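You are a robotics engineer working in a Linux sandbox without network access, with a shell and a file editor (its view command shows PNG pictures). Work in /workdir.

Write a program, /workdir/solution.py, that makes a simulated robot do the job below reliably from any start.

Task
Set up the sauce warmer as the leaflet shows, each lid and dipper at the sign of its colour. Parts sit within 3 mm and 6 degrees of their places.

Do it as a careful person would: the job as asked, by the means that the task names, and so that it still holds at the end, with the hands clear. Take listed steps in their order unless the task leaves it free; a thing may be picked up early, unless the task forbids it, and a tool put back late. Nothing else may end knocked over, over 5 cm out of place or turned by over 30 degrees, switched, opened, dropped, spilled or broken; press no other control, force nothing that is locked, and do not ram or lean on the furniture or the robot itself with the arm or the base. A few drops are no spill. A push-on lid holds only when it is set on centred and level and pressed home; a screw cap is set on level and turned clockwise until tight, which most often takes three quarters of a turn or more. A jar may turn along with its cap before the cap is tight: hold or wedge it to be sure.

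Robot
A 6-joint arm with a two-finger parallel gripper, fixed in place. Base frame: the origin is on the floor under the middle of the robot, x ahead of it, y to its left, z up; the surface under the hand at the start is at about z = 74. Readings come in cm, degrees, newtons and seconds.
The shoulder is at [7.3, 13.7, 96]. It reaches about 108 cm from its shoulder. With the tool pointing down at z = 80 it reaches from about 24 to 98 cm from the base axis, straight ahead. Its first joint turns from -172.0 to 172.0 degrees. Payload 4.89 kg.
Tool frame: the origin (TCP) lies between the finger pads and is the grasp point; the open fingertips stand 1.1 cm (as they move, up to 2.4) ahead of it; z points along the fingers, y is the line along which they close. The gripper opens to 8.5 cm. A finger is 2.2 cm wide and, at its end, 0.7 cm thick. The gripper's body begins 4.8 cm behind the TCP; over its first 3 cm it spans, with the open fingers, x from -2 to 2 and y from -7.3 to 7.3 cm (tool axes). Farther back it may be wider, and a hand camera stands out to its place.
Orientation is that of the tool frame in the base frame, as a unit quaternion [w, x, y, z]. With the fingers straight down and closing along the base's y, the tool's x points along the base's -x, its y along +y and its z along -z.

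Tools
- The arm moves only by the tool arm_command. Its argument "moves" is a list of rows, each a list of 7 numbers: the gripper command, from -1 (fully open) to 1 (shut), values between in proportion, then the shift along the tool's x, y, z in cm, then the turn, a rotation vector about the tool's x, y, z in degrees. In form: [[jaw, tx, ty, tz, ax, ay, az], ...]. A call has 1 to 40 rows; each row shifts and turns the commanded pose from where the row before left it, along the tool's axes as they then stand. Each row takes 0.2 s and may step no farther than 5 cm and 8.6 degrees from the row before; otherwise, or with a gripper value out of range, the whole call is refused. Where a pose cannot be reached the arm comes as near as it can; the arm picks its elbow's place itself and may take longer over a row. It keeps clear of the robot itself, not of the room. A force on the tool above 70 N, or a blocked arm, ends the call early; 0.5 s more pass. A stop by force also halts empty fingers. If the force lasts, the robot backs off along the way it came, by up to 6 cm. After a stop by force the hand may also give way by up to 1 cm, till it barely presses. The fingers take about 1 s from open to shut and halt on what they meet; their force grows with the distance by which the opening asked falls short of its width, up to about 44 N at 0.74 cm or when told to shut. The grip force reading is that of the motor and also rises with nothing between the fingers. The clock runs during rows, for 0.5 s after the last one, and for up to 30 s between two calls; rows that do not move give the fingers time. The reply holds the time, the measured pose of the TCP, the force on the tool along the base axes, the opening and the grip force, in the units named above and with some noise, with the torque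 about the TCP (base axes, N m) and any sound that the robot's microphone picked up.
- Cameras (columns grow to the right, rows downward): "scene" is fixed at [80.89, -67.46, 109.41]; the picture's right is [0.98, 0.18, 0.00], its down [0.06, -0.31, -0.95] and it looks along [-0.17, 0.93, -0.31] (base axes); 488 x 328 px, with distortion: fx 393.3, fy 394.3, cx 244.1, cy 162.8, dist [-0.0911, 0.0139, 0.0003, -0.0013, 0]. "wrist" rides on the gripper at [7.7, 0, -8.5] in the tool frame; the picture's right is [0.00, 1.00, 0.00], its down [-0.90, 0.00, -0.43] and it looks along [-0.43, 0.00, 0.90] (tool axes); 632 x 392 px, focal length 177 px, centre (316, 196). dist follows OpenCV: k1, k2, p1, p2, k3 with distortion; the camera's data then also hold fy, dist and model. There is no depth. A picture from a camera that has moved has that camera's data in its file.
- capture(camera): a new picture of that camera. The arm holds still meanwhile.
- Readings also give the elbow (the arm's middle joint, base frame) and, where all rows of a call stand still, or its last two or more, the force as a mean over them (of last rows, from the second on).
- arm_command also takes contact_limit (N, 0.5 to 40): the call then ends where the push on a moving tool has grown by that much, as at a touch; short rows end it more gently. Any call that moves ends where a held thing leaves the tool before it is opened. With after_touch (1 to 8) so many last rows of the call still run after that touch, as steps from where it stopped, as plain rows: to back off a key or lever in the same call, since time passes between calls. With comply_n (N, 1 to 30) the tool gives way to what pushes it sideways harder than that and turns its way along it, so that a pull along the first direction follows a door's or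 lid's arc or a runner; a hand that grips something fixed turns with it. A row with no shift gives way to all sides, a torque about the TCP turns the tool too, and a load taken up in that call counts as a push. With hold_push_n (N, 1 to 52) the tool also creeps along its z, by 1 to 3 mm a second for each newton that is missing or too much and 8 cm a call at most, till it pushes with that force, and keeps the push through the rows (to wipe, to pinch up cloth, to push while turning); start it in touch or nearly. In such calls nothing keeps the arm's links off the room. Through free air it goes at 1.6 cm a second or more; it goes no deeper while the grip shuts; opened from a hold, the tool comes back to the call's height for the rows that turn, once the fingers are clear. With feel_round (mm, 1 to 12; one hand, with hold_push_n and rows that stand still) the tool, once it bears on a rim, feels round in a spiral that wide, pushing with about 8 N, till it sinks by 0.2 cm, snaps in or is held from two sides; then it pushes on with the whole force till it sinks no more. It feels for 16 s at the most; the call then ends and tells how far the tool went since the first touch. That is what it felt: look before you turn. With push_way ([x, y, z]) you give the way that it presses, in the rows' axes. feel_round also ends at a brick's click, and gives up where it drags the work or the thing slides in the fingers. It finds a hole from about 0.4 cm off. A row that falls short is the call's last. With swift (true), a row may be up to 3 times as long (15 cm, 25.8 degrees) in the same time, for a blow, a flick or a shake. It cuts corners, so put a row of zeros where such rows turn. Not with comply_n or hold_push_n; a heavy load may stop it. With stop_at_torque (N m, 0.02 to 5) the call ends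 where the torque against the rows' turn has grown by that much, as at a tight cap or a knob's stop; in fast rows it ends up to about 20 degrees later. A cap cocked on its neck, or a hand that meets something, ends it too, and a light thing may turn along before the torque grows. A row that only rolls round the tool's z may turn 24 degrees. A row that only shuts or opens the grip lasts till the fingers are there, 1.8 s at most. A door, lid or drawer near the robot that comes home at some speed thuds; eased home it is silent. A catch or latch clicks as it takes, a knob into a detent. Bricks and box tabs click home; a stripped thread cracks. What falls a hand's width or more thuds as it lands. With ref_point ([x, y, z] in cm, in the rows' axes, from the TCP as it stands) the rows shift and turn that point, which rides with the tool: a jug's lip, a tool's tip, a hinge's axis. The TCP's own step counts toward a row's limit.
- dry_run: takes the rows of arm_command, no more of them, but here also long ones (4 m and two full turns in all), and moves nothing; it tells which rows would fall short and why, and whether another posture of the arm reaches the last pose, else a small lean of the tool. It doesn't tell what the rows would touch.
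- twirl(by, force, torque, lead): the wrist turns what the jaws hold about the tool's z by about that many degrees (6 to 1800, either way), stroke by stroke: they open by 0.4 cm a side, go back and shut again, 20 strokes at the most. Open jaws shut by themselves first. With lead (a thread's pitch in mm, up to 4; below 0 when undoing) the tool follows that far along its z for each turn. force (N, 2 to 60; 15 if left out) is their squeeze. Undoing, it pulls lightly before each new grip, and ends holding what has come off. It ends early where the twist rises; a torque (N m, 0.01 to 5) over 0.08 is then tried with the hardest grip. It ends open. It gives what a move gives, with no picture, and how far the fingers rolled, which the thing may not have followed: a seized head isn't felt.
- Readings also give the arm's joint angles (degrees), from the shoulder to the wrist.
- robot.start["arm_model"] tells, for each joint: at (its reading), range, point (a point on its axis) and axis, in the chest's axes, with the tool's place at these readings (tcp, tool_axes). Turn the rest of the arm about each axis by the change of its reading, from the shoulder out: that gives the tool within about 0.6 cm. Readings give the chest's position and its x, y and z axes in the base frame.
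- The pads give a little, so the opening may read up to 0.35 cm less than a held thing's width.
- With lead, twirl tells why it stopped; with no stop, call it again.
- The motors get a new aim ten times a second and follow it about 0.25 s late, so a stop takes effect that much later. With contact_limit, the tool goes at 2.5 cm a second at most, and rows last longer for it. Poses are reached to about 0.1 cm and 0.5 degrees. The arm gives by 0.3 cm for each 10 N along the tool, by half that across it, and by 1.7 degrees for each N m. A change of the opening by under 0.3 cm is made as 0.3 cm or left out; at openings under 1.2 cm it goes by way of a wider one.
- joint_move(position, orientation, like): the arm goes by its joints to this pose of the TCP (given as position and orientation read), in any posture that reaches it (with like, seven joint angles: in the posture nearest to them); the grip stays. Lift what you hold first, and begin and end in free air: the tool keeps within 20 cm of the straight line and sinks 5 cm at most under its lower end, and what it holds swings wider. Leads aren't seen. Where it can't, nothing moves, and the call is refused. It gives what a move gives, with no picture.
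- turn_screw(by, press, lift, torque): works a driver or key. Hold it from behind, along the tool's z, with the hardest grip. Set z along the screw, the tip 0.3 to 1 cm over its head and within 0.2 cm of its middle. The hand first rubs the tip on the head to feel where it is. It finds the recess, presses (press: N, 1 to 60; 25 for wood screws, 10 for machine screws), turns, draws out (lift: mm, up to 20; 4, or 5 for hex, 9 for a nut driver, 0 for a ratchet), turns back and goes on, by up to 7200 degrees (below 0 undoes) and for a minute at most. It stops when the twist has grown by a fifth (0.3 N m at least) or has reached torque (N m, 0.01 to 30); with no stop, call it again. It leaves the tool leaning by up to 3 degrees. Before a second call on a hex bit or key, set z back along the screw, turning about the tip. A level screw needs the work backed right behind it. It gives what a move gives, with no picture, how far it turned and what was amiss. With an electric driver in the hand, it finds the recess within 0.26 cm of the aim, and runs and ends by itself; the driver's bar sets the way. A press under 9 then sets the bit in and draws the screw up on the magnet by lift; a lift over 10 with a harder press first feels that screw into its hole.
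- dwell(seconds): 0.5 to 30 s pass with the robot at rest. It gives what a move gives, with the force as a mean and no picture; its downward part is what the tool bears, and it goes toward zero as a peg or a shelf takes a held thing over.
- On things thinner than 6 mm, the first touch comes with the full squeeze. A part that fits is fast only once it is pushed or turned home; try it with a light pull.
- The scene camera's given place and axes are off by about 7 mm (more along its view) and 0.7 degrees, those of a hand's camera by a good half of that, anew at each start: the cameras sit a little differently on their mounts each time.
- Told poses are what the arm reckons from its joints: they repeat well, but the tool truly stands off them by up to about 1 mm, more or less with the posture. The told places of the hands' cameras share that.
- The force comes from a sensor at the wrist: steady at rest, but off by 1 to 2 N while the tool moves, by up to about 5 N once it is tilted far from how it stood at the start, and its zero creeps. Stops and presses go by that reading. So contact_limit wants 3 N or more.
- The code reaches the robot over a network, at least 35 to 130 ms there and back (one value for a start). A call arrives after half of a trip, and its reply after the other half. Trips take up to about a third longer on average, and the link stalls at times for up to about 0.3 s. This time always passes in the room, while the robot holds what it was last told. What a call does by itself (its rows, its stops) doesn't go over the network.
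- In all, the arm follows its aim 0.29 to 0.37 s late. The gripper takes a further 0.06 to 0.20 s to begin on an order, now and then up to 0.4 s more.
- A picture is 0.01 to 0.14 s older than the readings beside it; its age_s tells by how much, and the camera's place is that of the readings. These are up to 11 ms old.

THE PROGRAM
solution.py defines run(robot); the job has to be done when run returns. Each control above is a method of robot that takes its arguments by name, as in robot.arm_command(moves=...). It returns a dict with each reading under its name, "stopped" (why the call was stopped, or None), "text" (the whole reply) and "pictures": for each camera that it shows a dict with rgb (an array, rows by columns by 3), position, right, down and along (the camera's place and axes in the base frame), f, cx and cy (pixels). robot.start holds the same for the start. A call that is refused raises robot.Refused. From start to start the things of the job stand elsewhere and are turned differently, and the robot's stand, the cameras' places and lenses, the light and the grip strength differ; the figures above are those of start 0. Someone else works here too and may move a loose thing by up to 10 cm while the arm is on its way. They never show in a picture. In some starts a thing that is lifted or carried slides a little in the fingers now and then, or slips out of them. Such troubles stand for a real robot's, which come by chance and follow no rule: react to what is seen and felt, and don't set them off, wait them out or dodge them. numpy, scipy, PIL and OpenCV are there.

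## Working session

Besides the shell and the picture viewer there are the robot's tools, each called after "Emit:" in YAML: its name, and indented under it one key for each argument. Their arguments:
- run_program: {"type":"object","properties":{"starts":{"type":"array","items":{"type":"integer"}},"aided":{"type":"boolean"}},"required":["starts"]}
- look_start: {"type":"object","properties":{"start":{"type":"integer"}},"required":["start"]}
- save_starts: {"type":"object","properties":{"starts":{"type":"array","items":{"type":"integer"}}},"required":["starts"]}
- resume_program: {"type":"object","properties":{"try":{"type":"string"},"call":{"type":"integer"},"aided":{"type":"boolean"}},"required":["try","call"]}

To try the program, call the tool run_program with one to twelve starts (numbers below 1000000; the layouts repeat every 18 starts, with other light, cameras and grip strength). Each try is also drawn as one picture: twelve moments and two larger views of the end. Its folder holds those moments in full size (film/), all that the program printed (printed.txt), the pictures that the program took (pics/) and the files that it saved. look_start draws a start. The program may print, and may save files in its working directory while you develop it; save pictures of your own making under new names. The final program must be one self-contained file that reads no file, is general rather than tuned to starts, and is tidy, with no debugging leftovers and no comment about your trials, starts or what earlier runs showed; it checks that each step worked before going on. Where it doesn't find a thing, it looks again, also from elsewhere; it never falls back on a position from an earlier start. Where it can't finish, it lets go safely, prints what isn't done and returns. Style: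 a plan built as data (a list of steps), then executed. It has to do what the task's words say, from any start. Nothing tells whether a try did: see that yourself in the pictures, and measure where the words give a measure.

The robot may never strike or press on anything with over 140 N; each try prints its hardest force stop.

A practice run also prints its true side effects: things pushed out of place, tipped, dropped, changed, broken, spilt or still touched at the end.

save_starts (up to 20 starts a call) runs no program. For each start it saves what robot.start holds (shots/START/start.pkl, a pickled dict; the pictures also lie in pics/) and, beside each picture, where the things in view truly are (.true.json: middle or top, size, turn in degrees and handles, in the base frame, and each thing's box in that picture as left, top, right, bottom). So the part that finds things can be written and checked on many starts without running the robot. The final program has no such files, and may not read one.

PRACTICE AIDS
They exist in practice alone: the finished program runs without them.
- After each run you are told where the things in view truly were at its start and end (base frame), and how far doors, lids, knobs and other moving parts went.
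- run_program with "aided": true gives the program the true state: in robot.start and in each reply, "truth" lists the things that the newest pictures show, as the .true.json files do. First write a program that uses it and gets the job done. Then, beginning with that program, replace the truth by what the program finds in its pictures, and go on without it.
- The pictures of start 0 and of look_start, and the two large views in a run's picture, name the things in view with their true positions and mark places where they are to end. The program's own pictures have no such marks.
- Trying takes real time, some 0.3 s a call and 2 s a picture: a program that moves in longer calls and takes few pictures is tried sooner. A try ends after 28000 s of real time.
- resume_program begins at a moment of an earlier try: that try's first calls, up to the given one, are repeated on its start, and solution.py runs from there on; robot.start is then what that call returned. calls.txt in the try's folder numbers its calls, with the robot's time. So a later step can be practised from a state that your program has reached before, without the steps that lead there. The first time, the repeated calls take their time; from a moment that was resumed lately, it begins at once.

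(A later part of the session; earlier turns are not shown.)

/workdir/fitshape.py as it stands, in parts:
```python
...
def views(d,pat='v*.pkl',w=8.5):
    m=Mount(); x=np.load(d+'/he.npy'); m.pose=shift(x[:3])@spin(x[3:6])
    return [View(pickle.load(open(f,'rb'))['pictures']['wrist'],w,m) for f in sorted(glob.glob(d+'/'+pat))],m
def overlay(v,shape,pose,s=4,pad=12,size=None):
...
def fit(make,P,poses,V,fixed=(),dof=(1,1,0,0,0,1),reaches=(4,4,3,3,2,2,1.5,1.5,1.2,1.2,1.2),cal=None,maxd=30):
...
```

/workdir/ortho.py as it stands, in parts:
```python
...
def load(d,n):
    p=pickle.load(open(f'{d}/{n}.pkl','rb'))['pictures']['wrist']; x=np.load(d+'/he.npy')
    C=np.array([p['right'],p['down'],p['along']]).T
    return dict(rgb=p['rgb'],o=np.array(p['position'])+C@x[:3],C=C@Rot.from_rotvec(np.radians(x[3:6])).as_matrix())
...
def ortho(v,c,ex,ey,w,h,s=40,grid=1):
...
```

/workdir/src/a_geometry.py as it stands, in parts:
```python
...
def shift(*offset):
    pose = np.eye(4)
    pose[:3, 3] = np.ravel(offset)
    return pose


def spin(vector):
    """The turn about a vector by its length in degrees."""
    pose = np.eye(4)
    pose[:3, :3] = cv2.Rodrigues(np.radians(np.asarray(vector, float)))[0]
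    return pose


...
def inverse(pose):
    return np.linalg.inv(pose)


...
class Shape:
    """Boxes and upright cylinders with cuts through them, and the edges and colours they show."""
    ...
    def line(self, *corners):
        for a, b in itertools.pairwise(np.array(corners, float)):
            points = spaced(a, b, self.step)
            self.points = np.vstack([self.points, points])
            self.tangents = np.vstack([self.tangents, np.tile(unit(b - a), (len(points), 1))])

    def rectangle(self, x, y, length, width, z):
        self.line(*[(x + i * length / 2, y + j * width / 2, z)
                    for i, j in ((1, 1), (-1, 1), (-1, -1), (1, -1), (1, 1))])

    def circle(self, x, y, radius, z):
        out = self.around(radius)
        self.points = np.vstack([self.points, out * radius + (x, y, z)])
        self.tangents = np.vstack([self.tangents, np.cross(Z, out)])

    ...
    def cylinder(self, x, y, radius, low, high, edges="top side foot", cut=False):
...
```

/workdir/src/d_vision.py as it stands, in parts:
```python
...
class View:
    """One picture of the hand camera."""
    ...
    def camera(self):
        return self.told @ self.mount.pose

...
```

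View /workdir/v/a.png

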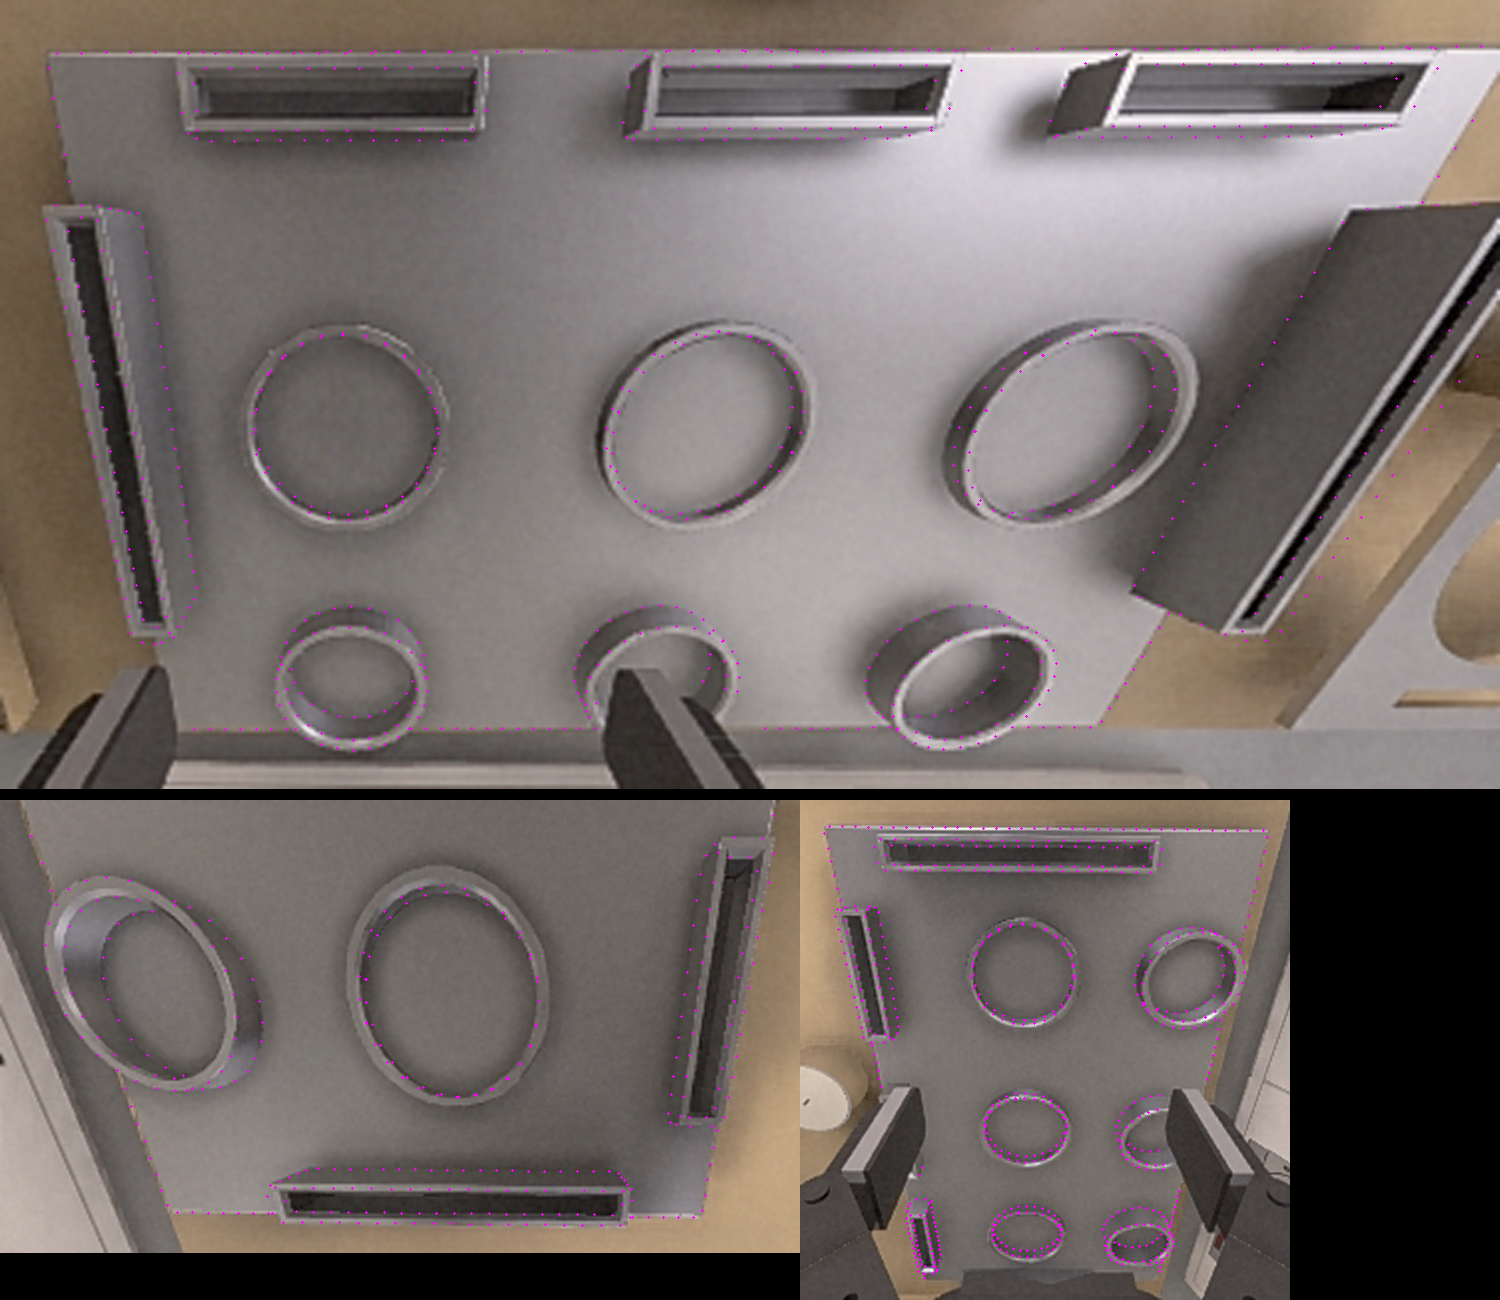

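```bash
cd /workdir; cat > fs2.py <<'E'
from fitshape import *
V,m=views('runs/005_start1')
def candle(P):
    s=Shape(.25); s.cylinder(0,0,P['r'],0,P['h']); return s
fit(candle,dict(r=2.2,h=2.2),[shift(32.9,-21.4,75),shift(22.7,-35.2,75)],V,dof=(1,1,0,0,0,0))
def sign(P):
    s=Shape(.25); s.box(0,0,P['l'],P['w'],1.2,P['h'],'top side'); return s
fit(sign,dict(l=5.2,w=.5,h=4.4),[shift(26.5,-43.5,75)@spin(-90*Z),shift(26.5,-52.5,75)@spin(-90*Z),shift(32,-52.5,75)@spin(-90*Z)],V,maxd=24)
def pot(P):
    s=Shape(.25); s.cylinder(0,0,P['R'],P['h']-P['t'],P['h'],'top foot'); s.cylinder(0,0,P['r'],0,P['h']-P['t'],'side foot'); s.cylinder(0,0,P['ri'],P['b'],P['h'],'top foot',True); return s
Pp,Tp=fit(pot,dict(R=4.1,h=5.2,t=.2,r=3.45,ri=3.25,b=.2),[shift(27,17.4,75),shift(38.4,19.7,75)],V,dof=(1,1,0,0,0,0))
def lid(P):
    s=Shape(.2); s.cylinder(0,0,P['R'],P['d0'],P['d1'],'top foot'); s.cylinder(0,0,P['r'],P['d1'],P['h']-.15,'side foot');s.cylinder(0,0,P['r2'],P['d1'],P['h'],'top'); return s
Pl,Tl=fit(lid,dict(R=4.1,h=3.2,d0=.8,d1=1.0,r=1.1,r2=.95),[shift(39.9,-65.7,75),shift(52.8,-65.7,75)],V,dof=(1,1,0,0,0,0))
def plate(P):
    s=Shape(.35); s.box(0,0,P['L'],P['W'],P['z']-P['t'],P['z'],'top foot')
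    for x in (-1,0,1): s.cylinder(x*P['sp'],0,P['r'],P['z']-P['t'],P['z'],'top foot',True)
    for x in (-1,1): s.box(x*P['ex'],0,P['ew'],P['el'],P['z']-P['t'],P['z'],'top foot',True)
    return s
Pt,Tt=fit(plate,dict(L=30,W=9.4,z=1.8,t=.3,sp=9,r=3.65,ex=13.9,ew=.65,el=4.0),[shift(39.3,2,75)],V,reaches=(6,6,5,4,4,3,3,2,2,1.5,1.2,1.2,1.2))
def panel(P):
    s=Shape(.3); a,b,h,H,c=P['W']/2,P['w']/2,P['h'],P['H'],P['c']
    s.box(0,0,P['t'],P['W'],1.5,h,''); s.box(0,0,P['t'],P['w'],h,H-.2,'')
    for x in (-P['t']/2,P['t']/2):
        for sg in (-1,1): s.line((x,sg*a,1.6),(x,sg*a,h),(x,sg*b,h),(x,sg*b,H-.25))
        s.line((x*P['c'],-b+.15,H),(x*P['c'],b-.15,H))
    for y in (-1.5,-.5,.5,1.5):
        y*=P['sp']; s.box(0,y,P['t']+.02,P['sw'],P['s0'],P['s1'],'top side foot',True)
    return s
Pn,Tn=fit(panel,dict(W=9,w=3.8,h=7.8,H=9.2,c=.6,t=.5,sp=1.65,sw=.5,s0=2.9,s1=5.9),[shift(37.2,-44.5,75)@spin(-90*Z),shift(50.1,-44.5,75)@spin(-90*Z)],V,reaches=(6,6,5,4,4,3,3,2,2,1.5,1.2,1.2,1.2),maxd=26)
def dip(P):
    s=Shape(.25); s.cylinder(0,0,P['r'],0,P['h']); s.cylinder(0,0,P['ri'],.2,P['h'],'',True)
    s.box(0,P['y'],P['sw'],P['st'],P['h'],P['h0'],'side'); s.box(0,P['y2'],P['hw'],P['ht'],P['h0'],P['H']); return s
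Pd,Td=fit(dip,dict(r=1.8,ri=1.65,h=3,y=1.5,y2=1.5,sw=1,st=.2,h0=10,H=14,hw=1.6,ht=1.2),[shift(38.7,-49.65,75)@spin(-6*Z),shift(45.25,-52.5,75)@spin(-90*Z)],V,maxd=26)
z=(400,330)
cv2.imwrite('v/a.png',np.vstack([np.hstack([overlay(V[28],pot(Pp),Tp[1],size=z),overlay(V[26],pot(Pp),Tp[1],size=z),overlay(V[19],lid(Pl),Tl[0],size=z),overlay(V[14],lid(Pl),Tl[0],size=z)]),
 np.hstack([overlay(V[0],panel(Pn),Tn[1],size=z),overlay(V[1],panel(Pn),Tn[1],size=z),overlay(V[8],dip(Pd),Td[1],size=z),overlay(V[16],dip(Pd),Td[1],size=z)]),np.hstack([overlay(V[25],plate(Pt),Tt[0],size=(800,330)),overlay(V[27],plate(Pt),Tt[0],size=(800,330))])]))
E
python3 fs2.py
```

```text
{'r': 2.14, 'h': 1.85} rms 0.3
   [ 33.06 -21.41  75.92] 0.0 0.0
   [ 22.81 -35.25  75.92] 0.0 0.0
{'l': 5.07, 'w': 0.44, 'h': 4.02} rms 0.29
   [ 26.58 -43.53  77.63] -89.78 0.0
   [ 26.55 -52.49  77.63] -88.38 0.0
   [ 32.09 -52.5   77.63] -90.03 0.0
{'R': 4.17, 'h': 4.79, 't': -0.02, 'r': 3.52, 'ri': 3.42, 'b': -0.28} rms 0.24
   [27.11 17.43 77.4 ] 0.0 0.0
   [38.48 19.74 77.4 ] 0.0 0.0
{'R': 4.11, 'h': 2.84, 'd0': 0.42, 'd1': 0.42, 'r': 0.76, 'r2': 0.89} rms 0.17
   [ 39.96 -65.69  76.63] 0.0 0.0
   [ 52.86 -65.69  76.63] 0.0 0.0
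{'L': 30.46, 'W': 9.43, 'z': 1.6, 't': -0.0, 'sp': 9.0, 'r': 3.7, 'ex': 14.01, 'ew': 0.65, 'el': 4.18} rms 0.19
   [39.08  2.03 76.6 ] -0.0 0.0
{'W': 8.96, 'w': 3.96, 'h': 7.63, 'H': 8.76, 'c': 1.04, 't': 0.46, 'sp': 1.6, 'sw': 0.38, 's0': 3.01, 's1': 5.98} rms 0.21
   [ 37.05 -44.3   80.03] -90.05 0.0
   [ 49.88 -44.3   80.03] -89.82 0.0
{'r': 1.74, 'ri': 1.65, 'h': 2.66, 'y': 1.43, 'y2': 1.47, 'sw': 0.94, 'st': 0.19, 'h0': 9.74, 'H': 13.77, 'hw': 1.43, 'ht': 0.91} rms 0.28
   [ 38.83 -49.53  81.89] -3.68 0.0
   [ 45.4  -52.54  81.89] -88.08 0.0
```

View /workdir/v/a.png

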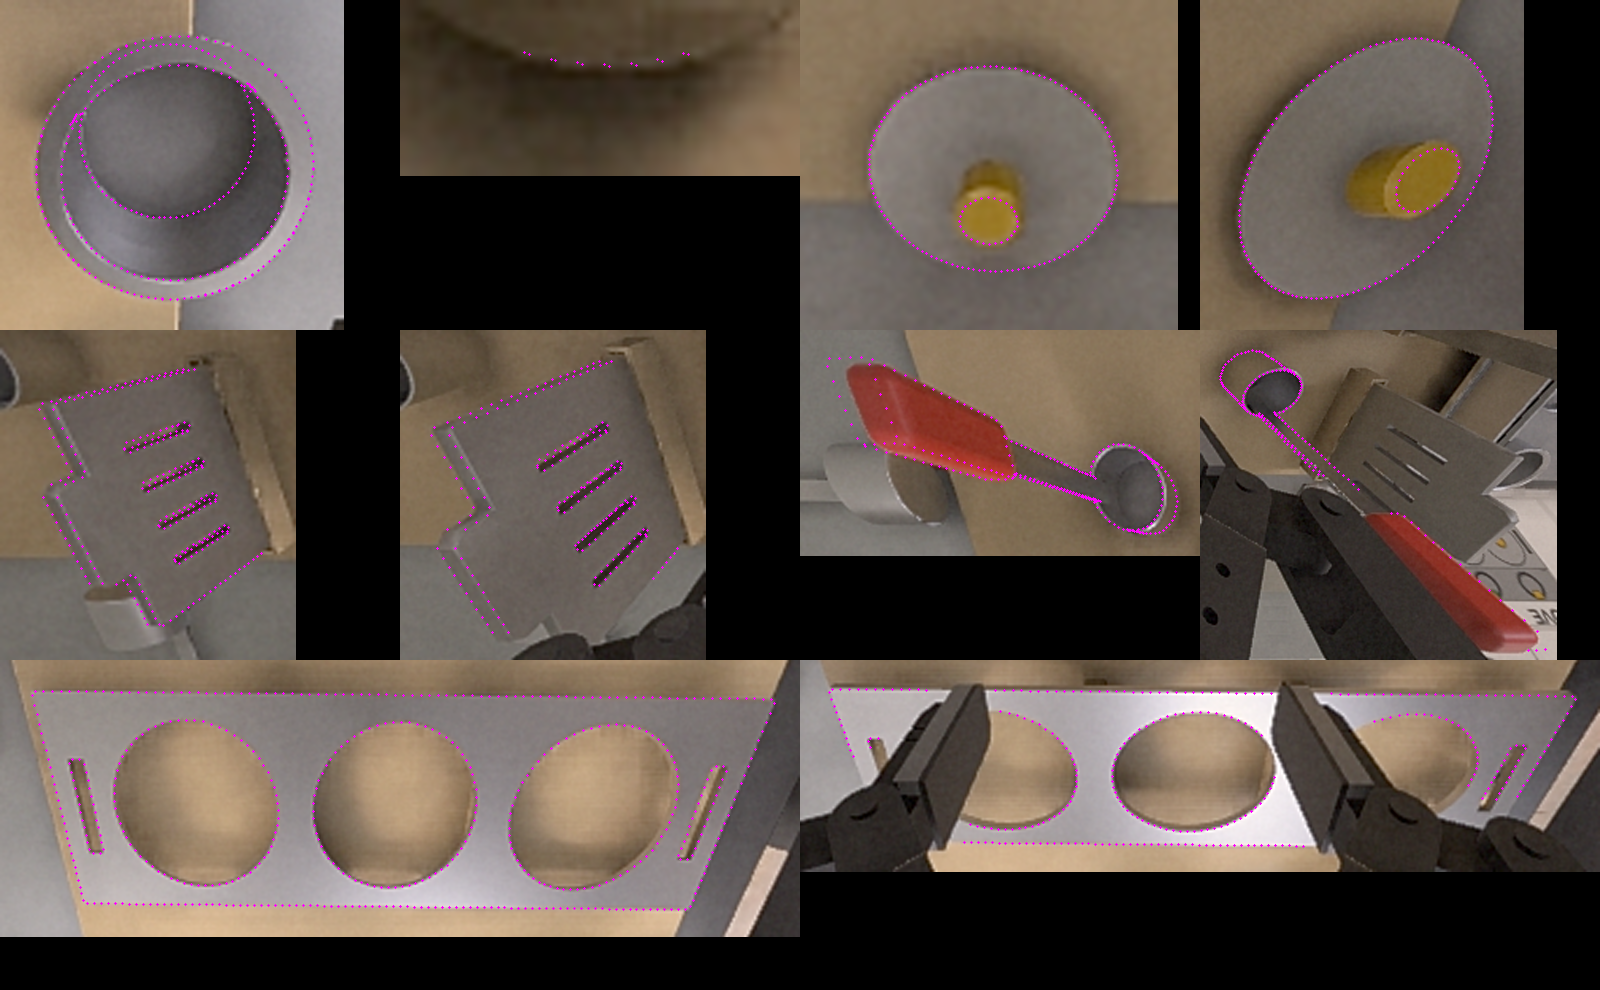

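```bash
cd /workdir; python3 - <<'E'
import numpy as np
x=np.load('runs/005_start1/he.npy'); x[:3]+=-0.37*np.array([0,-.43,.903]); np.save('runs/005_start1/he.npy',x)
E
cat > fs3.py <<'E'
from fitshape import *
V,m=views('runs/005_start1')
def base(P):
    s=Shape(.5); d=P['deck']
    s.box(0,0,P['L'],P['W'],d-.4,d,'top')
    for x in (-1,0,1):
        x*=P['sp']
        s.cylinder(x,P['cy'],P['cr'],d,P['ch'],'top foot'); s.cylinder(x,P['cy'],P['ci'],d,P['ch'],'foot',True)
        s.cylinder(x,P['dy'],P['dr'],d,P['dh'],'top foot side'); s.cylinder(x,P['dy'],P['di'],d,P['dh'],'foot',True)
        s.circle(x,P['cy'],P['ci'],P['ch2']); s.circle(x,P['dy'],P['di'],P['dh2'])
        s.box(x,P['sy'],P['sl'],P['sw'],d,P['sh']); s.box(x,P['sy'],P['sli'],P['swi'],d,P['sh'],'',True); s.rectangle(x,P['sy'],P['sli'],P['swi'],P['sh2'])
    for x in (-P['ex'],P['ex']):
        s.box(x,P['ey'],P['ew'],P['el'],d,P['eh']); s.box(x,P['ey'],P['ewi'],P['eli'],d,P['eh'],'',True); s.rectangle(x,P['ey'],P['ewi'],P['eli'],P['eh2'])
    return s
PB=dict(deck=1.7,L=30,W=17.6,sp=9,cy=-1,cr=2.62,ci=2.32,ch=2.3,ch2=2.15,dy=6.4,dr=2.2,di=1.9,dh=3.0,dh2=2.85,sy=-7.8,sl=6,sw=1.25,sh=2.8,sh2=2.65,sli=5.4,swi=.65,ex=14,ey=-1,ew=1.25,el=9.8,eh=4,eh2=3.85,ewi=.65,eli=9.2)
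P,(T,)=fit(base,PB,[shift(45.55,-23.5,75)@spin(-90*Z)],V,reaches=(2.5,2.5,2,2,2,1.5,1.5,1.2,1.2,1.2,1.2),maxd=24)
P,(T,)=fit(base,P,[T],V,reaches=(1.5,1.2,1.2,1.2,1.2),maxd=24,cal=m,fixed=('deck',))
S=base(P)
cv2.imwrite('v/a.png',np.vstack([overlay(V[1],S,T,size=(1300,660)),np.hstack([overlay(V[27],S,T,size=(800,440)),overlay(V[7],S,T,size=(500,440))])]))
E
python3 fs3.py; sed -i 's/h=3.2,d0=.8,d1=1.0,r=1.1,r2=.95/h=3.2,d0=.6,d1=.8,r=1.05,r2=.9/; s/^z=(400,330)/raise SystemExit/; s/z=1.8,t=.3/z=2.0,t=.3/; s/L=30,W=9.4/L=30.4,W=9.4/; s/shift(39.3,2,75)/shift(39.05,2,75)/' fs2.py; python3 fs2.py | grep rms
```

```text
{'deck': 1.81, 'L': 29.85, 'W': 17.45, 'sp': 8.99, 'cy': -1.02, 'cr': 2.58, 'ci': 2.29, 'ch': 2.41, 'ch2': 2.33, 'dy': 6.39, 'dr': 2.2, 'di': 1.89, 'dh': 2.94, 'dh2': 2.83, 'sy': -7.83, 'sl': 5.92, 'sw': 1.21, 'sh': 2.96, 'sh2': 2.81, 'sli': 5.27, 'swi': 0.54, 'ex': 14.0, 'ey': -1.02, 'ew': 1.18, 'el': 9.67, 'eh': 3.95, 'eh2': 3.67, 'ewi': 0.77, 'eli': 9.22} rms 0.25
   [ 45.59 -23.48  77.68] -90.06 0.0
{'deck': 1.81, 'L': 29.86, 'W': 17.47, 'sp': 8.99, 'cy': -1.02, 'cr': 2.58, 'ci': 2.29, 'ch': 2.42, 'ch2': 2.34, 'dy': 6.4, 'dr': 2.2, 'di': 1.89, 'dh': 2.94, 'dh2': 2.84, 'sy': -7.84, 'sl': 5.91, 'sw': 1.21, 'sh': 2.95, 'sh2': 2.8, 'sli': 5.31, 'swi': 0.54, 'ex': 14.0, 'ey': -1.01, 'ew': 1.17, 'el': 9.67, 'eh': 3.97, 'eh2': 3.69, 'ewi': 0.77, 'eli': 9.19} rms 0.25
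   [ 45.59 -23.48  77.69] -90.06 0.0
cal [-0.16  -0.125 -0.099] [-0.045 -0.12  -0.3  ]
{'r': 2.16, 'h': 2.15} rms 0.29
{'l': 5.08, 'w': 0.46, 'h': 4.36} rms 0.27
{'R': 4.17, 'h': 5.15, 't': -0.02, 'r': 3.42, 'ri': 3.43, 'b': 0.08} rms 0.24
{'R': 4.11, 'h': 3.22, 'd0': 0.79, 'd1': 0.79, 'r': 1.03, 'r2': 0.9} rms 0.18
{'L': 30.45, 'W': 9.43, 'z': 1.97, 't': -0.0, 'sp': 9.0, 'r': 3.7, 'ex': 14.01, 'ew': 0.65, 'el': 4.19} rms 0.19
{'W': 8.97, 'w': 3.96, 'h': 7.98, 'H': 9.13, 'c': 1.05, 't': 0.45, 'sp': 1.6, 'sw': 0.38, 's0': 2.84, 's1': 6.35} rms 0.21
{'r': 1.67, 'ri': 1.65, 'h': 3.0, 'y': 1.49, 'y2': 1.51, 'sw': 0.96, 'st': 0.21, 'h0': 10.13, 'H': 13.9, 'hw': 1.49, 'ht': 0.87} rms 0.27
```

View /workdir/v/a.png

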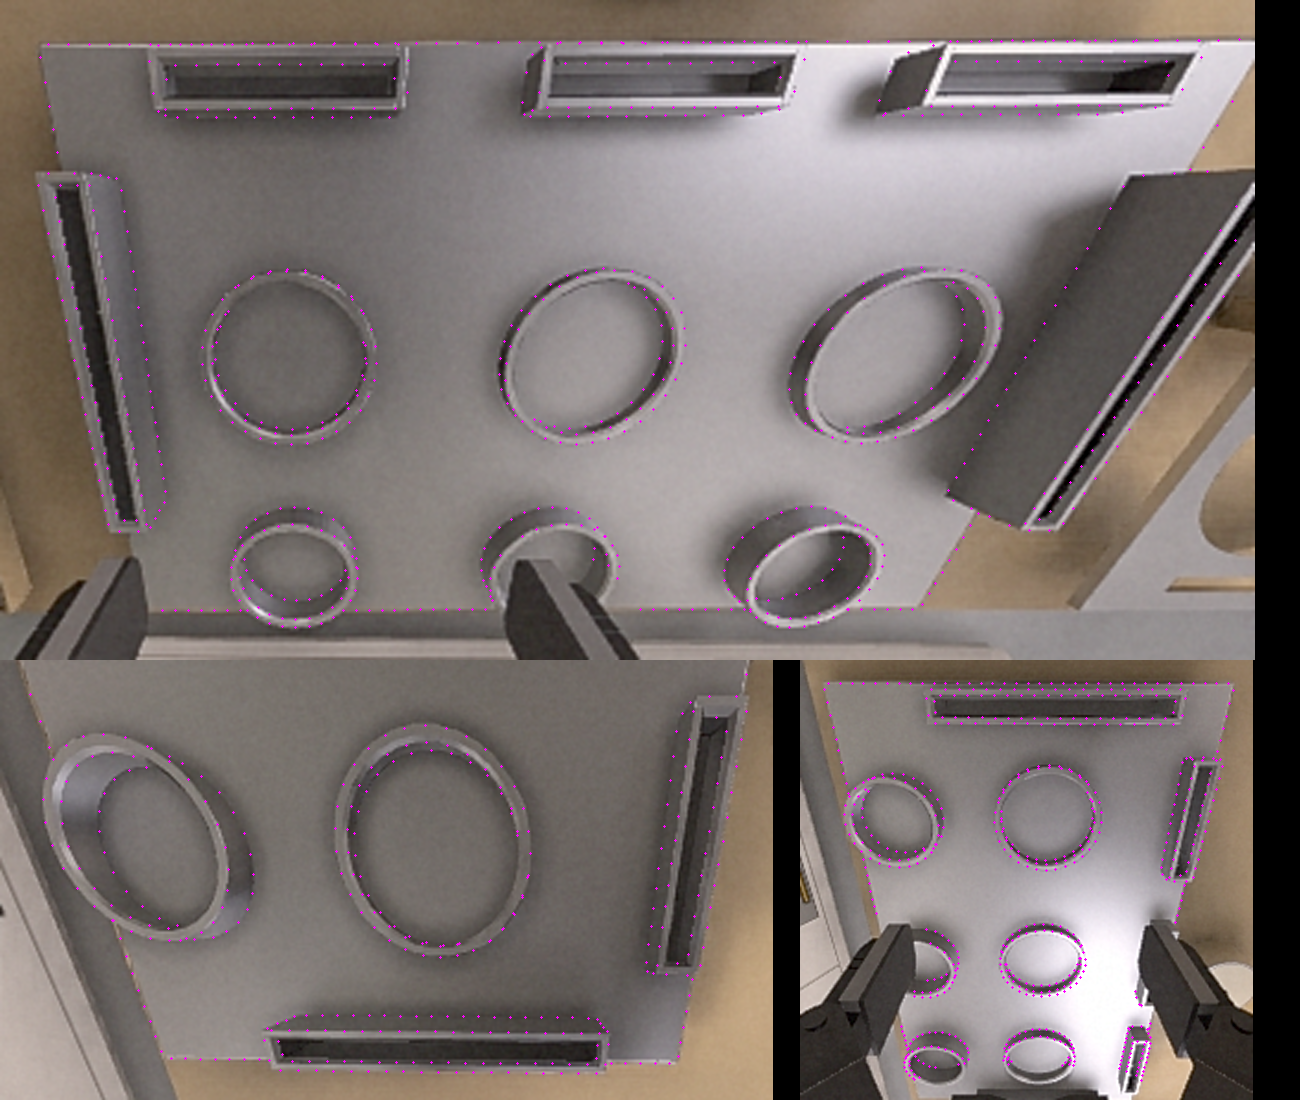

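```bash
cd /workdir
cat > fs4.py <<'E'
from fitshape import *
import shutil; shutil.copy('runs/005_start1/he.npy','runs/004_start1/he.npy')
V,m=views('runs/005_start1'); L,_=views('runs/004_start1','l*.pkl')
def board(P):
    s=Shape(1); s.box(0,0,P['L'],P['W'],-1,0,'top'); return s
Pb,Tb=fit(board,dict(L=87.5,W=35),[shift(39,-22,75)@spin(-90*Z)],V,reaches=(12,10,8,6,4,3,2,2,1.5,1.2),maxd=80)
def leaf(P):
    s=Shape(1); s.box(0,P['H']/2,P['W'],P['H'],-.3,0,'top'); return s
Pl,Tl=fit(leaf,dict(W=32,H=28),[shift(58.1,-23.5,74)@spin(-90*Z)@spin(60*X)],L+V[:8],dof=(1,1,1,1,1,1),reaches=(15,12,10,8,6,4,3,2,2,1.5,1.2),maxd=80)
print(np.round(inverse(Tb[0])@Tl[0],3))
import ortho
def ov(v): return dict(rgb=v.rgb,o=v.eye,C=v.camera[:3,:3])
T=Tl[0]@shift(0,14,0)
a=ortho.ortho(ov(L[4]),T[:3,3],T[:3,0],T[:3,1],36,32,15)
s=pickle.load(open('shots/1/start.pkl','rb')); v=View(s['pictures']['wrist'],8.5,m)
b=ortho.ortho(ov(v),[10,0,80],[0,-1,0],[1,0,0],36,32,15); c=ortho.ortho(ov(V[25]),[10,0,80],[0,-1,0],[1,0,0],36,32,15)
G=[]
for w in (7,3,0):
    v=View(pickle.load(open(f'runs/005_start1/g{w}.pkl','rb'))['pictures']['wrist'],w,m); im=(255*(v.rgb[:,:,::-1]/255.)**.5).astype(np.uint8); im[(v.free>0)&(v.free<1.5)]=(255,0,255); G.append(im[190:,46:586])
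S=[ortho.ortho(ov(V[11]),[37.05,-43.9,77],[1,0,0],[0,0,1],13.5,6,40),ortho.ortho(ov(V[13]),[25.9,-52.5,77],[0,-1,0],[0,0,1],13.5,6,40),ortho.ortho(ov(V[0]),[45,2,76.6],[1,0,0],[0,1,0],36,16,15)]
cv2.imwrite('v/a.png',np.vstack([np.hstack([a,b,c]),np.hstack(G),np.hstack(S)]))
E
python3 fs4.py
```

```text
{'L': 87.8, 'W': 33.85} rms 0.26
   [ 39.06 -23.46  74.5 ] -90.05 0.0
{'W': 31.44, 'H': 27.51} rms 0.28
   [ 65.48 -23.15  86.16] -90.58 58.7
[[ 1.0000e+00  1.1000e-02 -4.0000e-03 -4.9100e-01]
 [-9.0000e-03  5.2000e-01 -8.5400e-01  1.9137e+01]
 [-7.0000e-03  8.5400e-01  5.2000e-01 -5.0600e-01]
 [ 0.0000e+00  0.0000e+00  0.0000e+00  1.0000e+00]]
```

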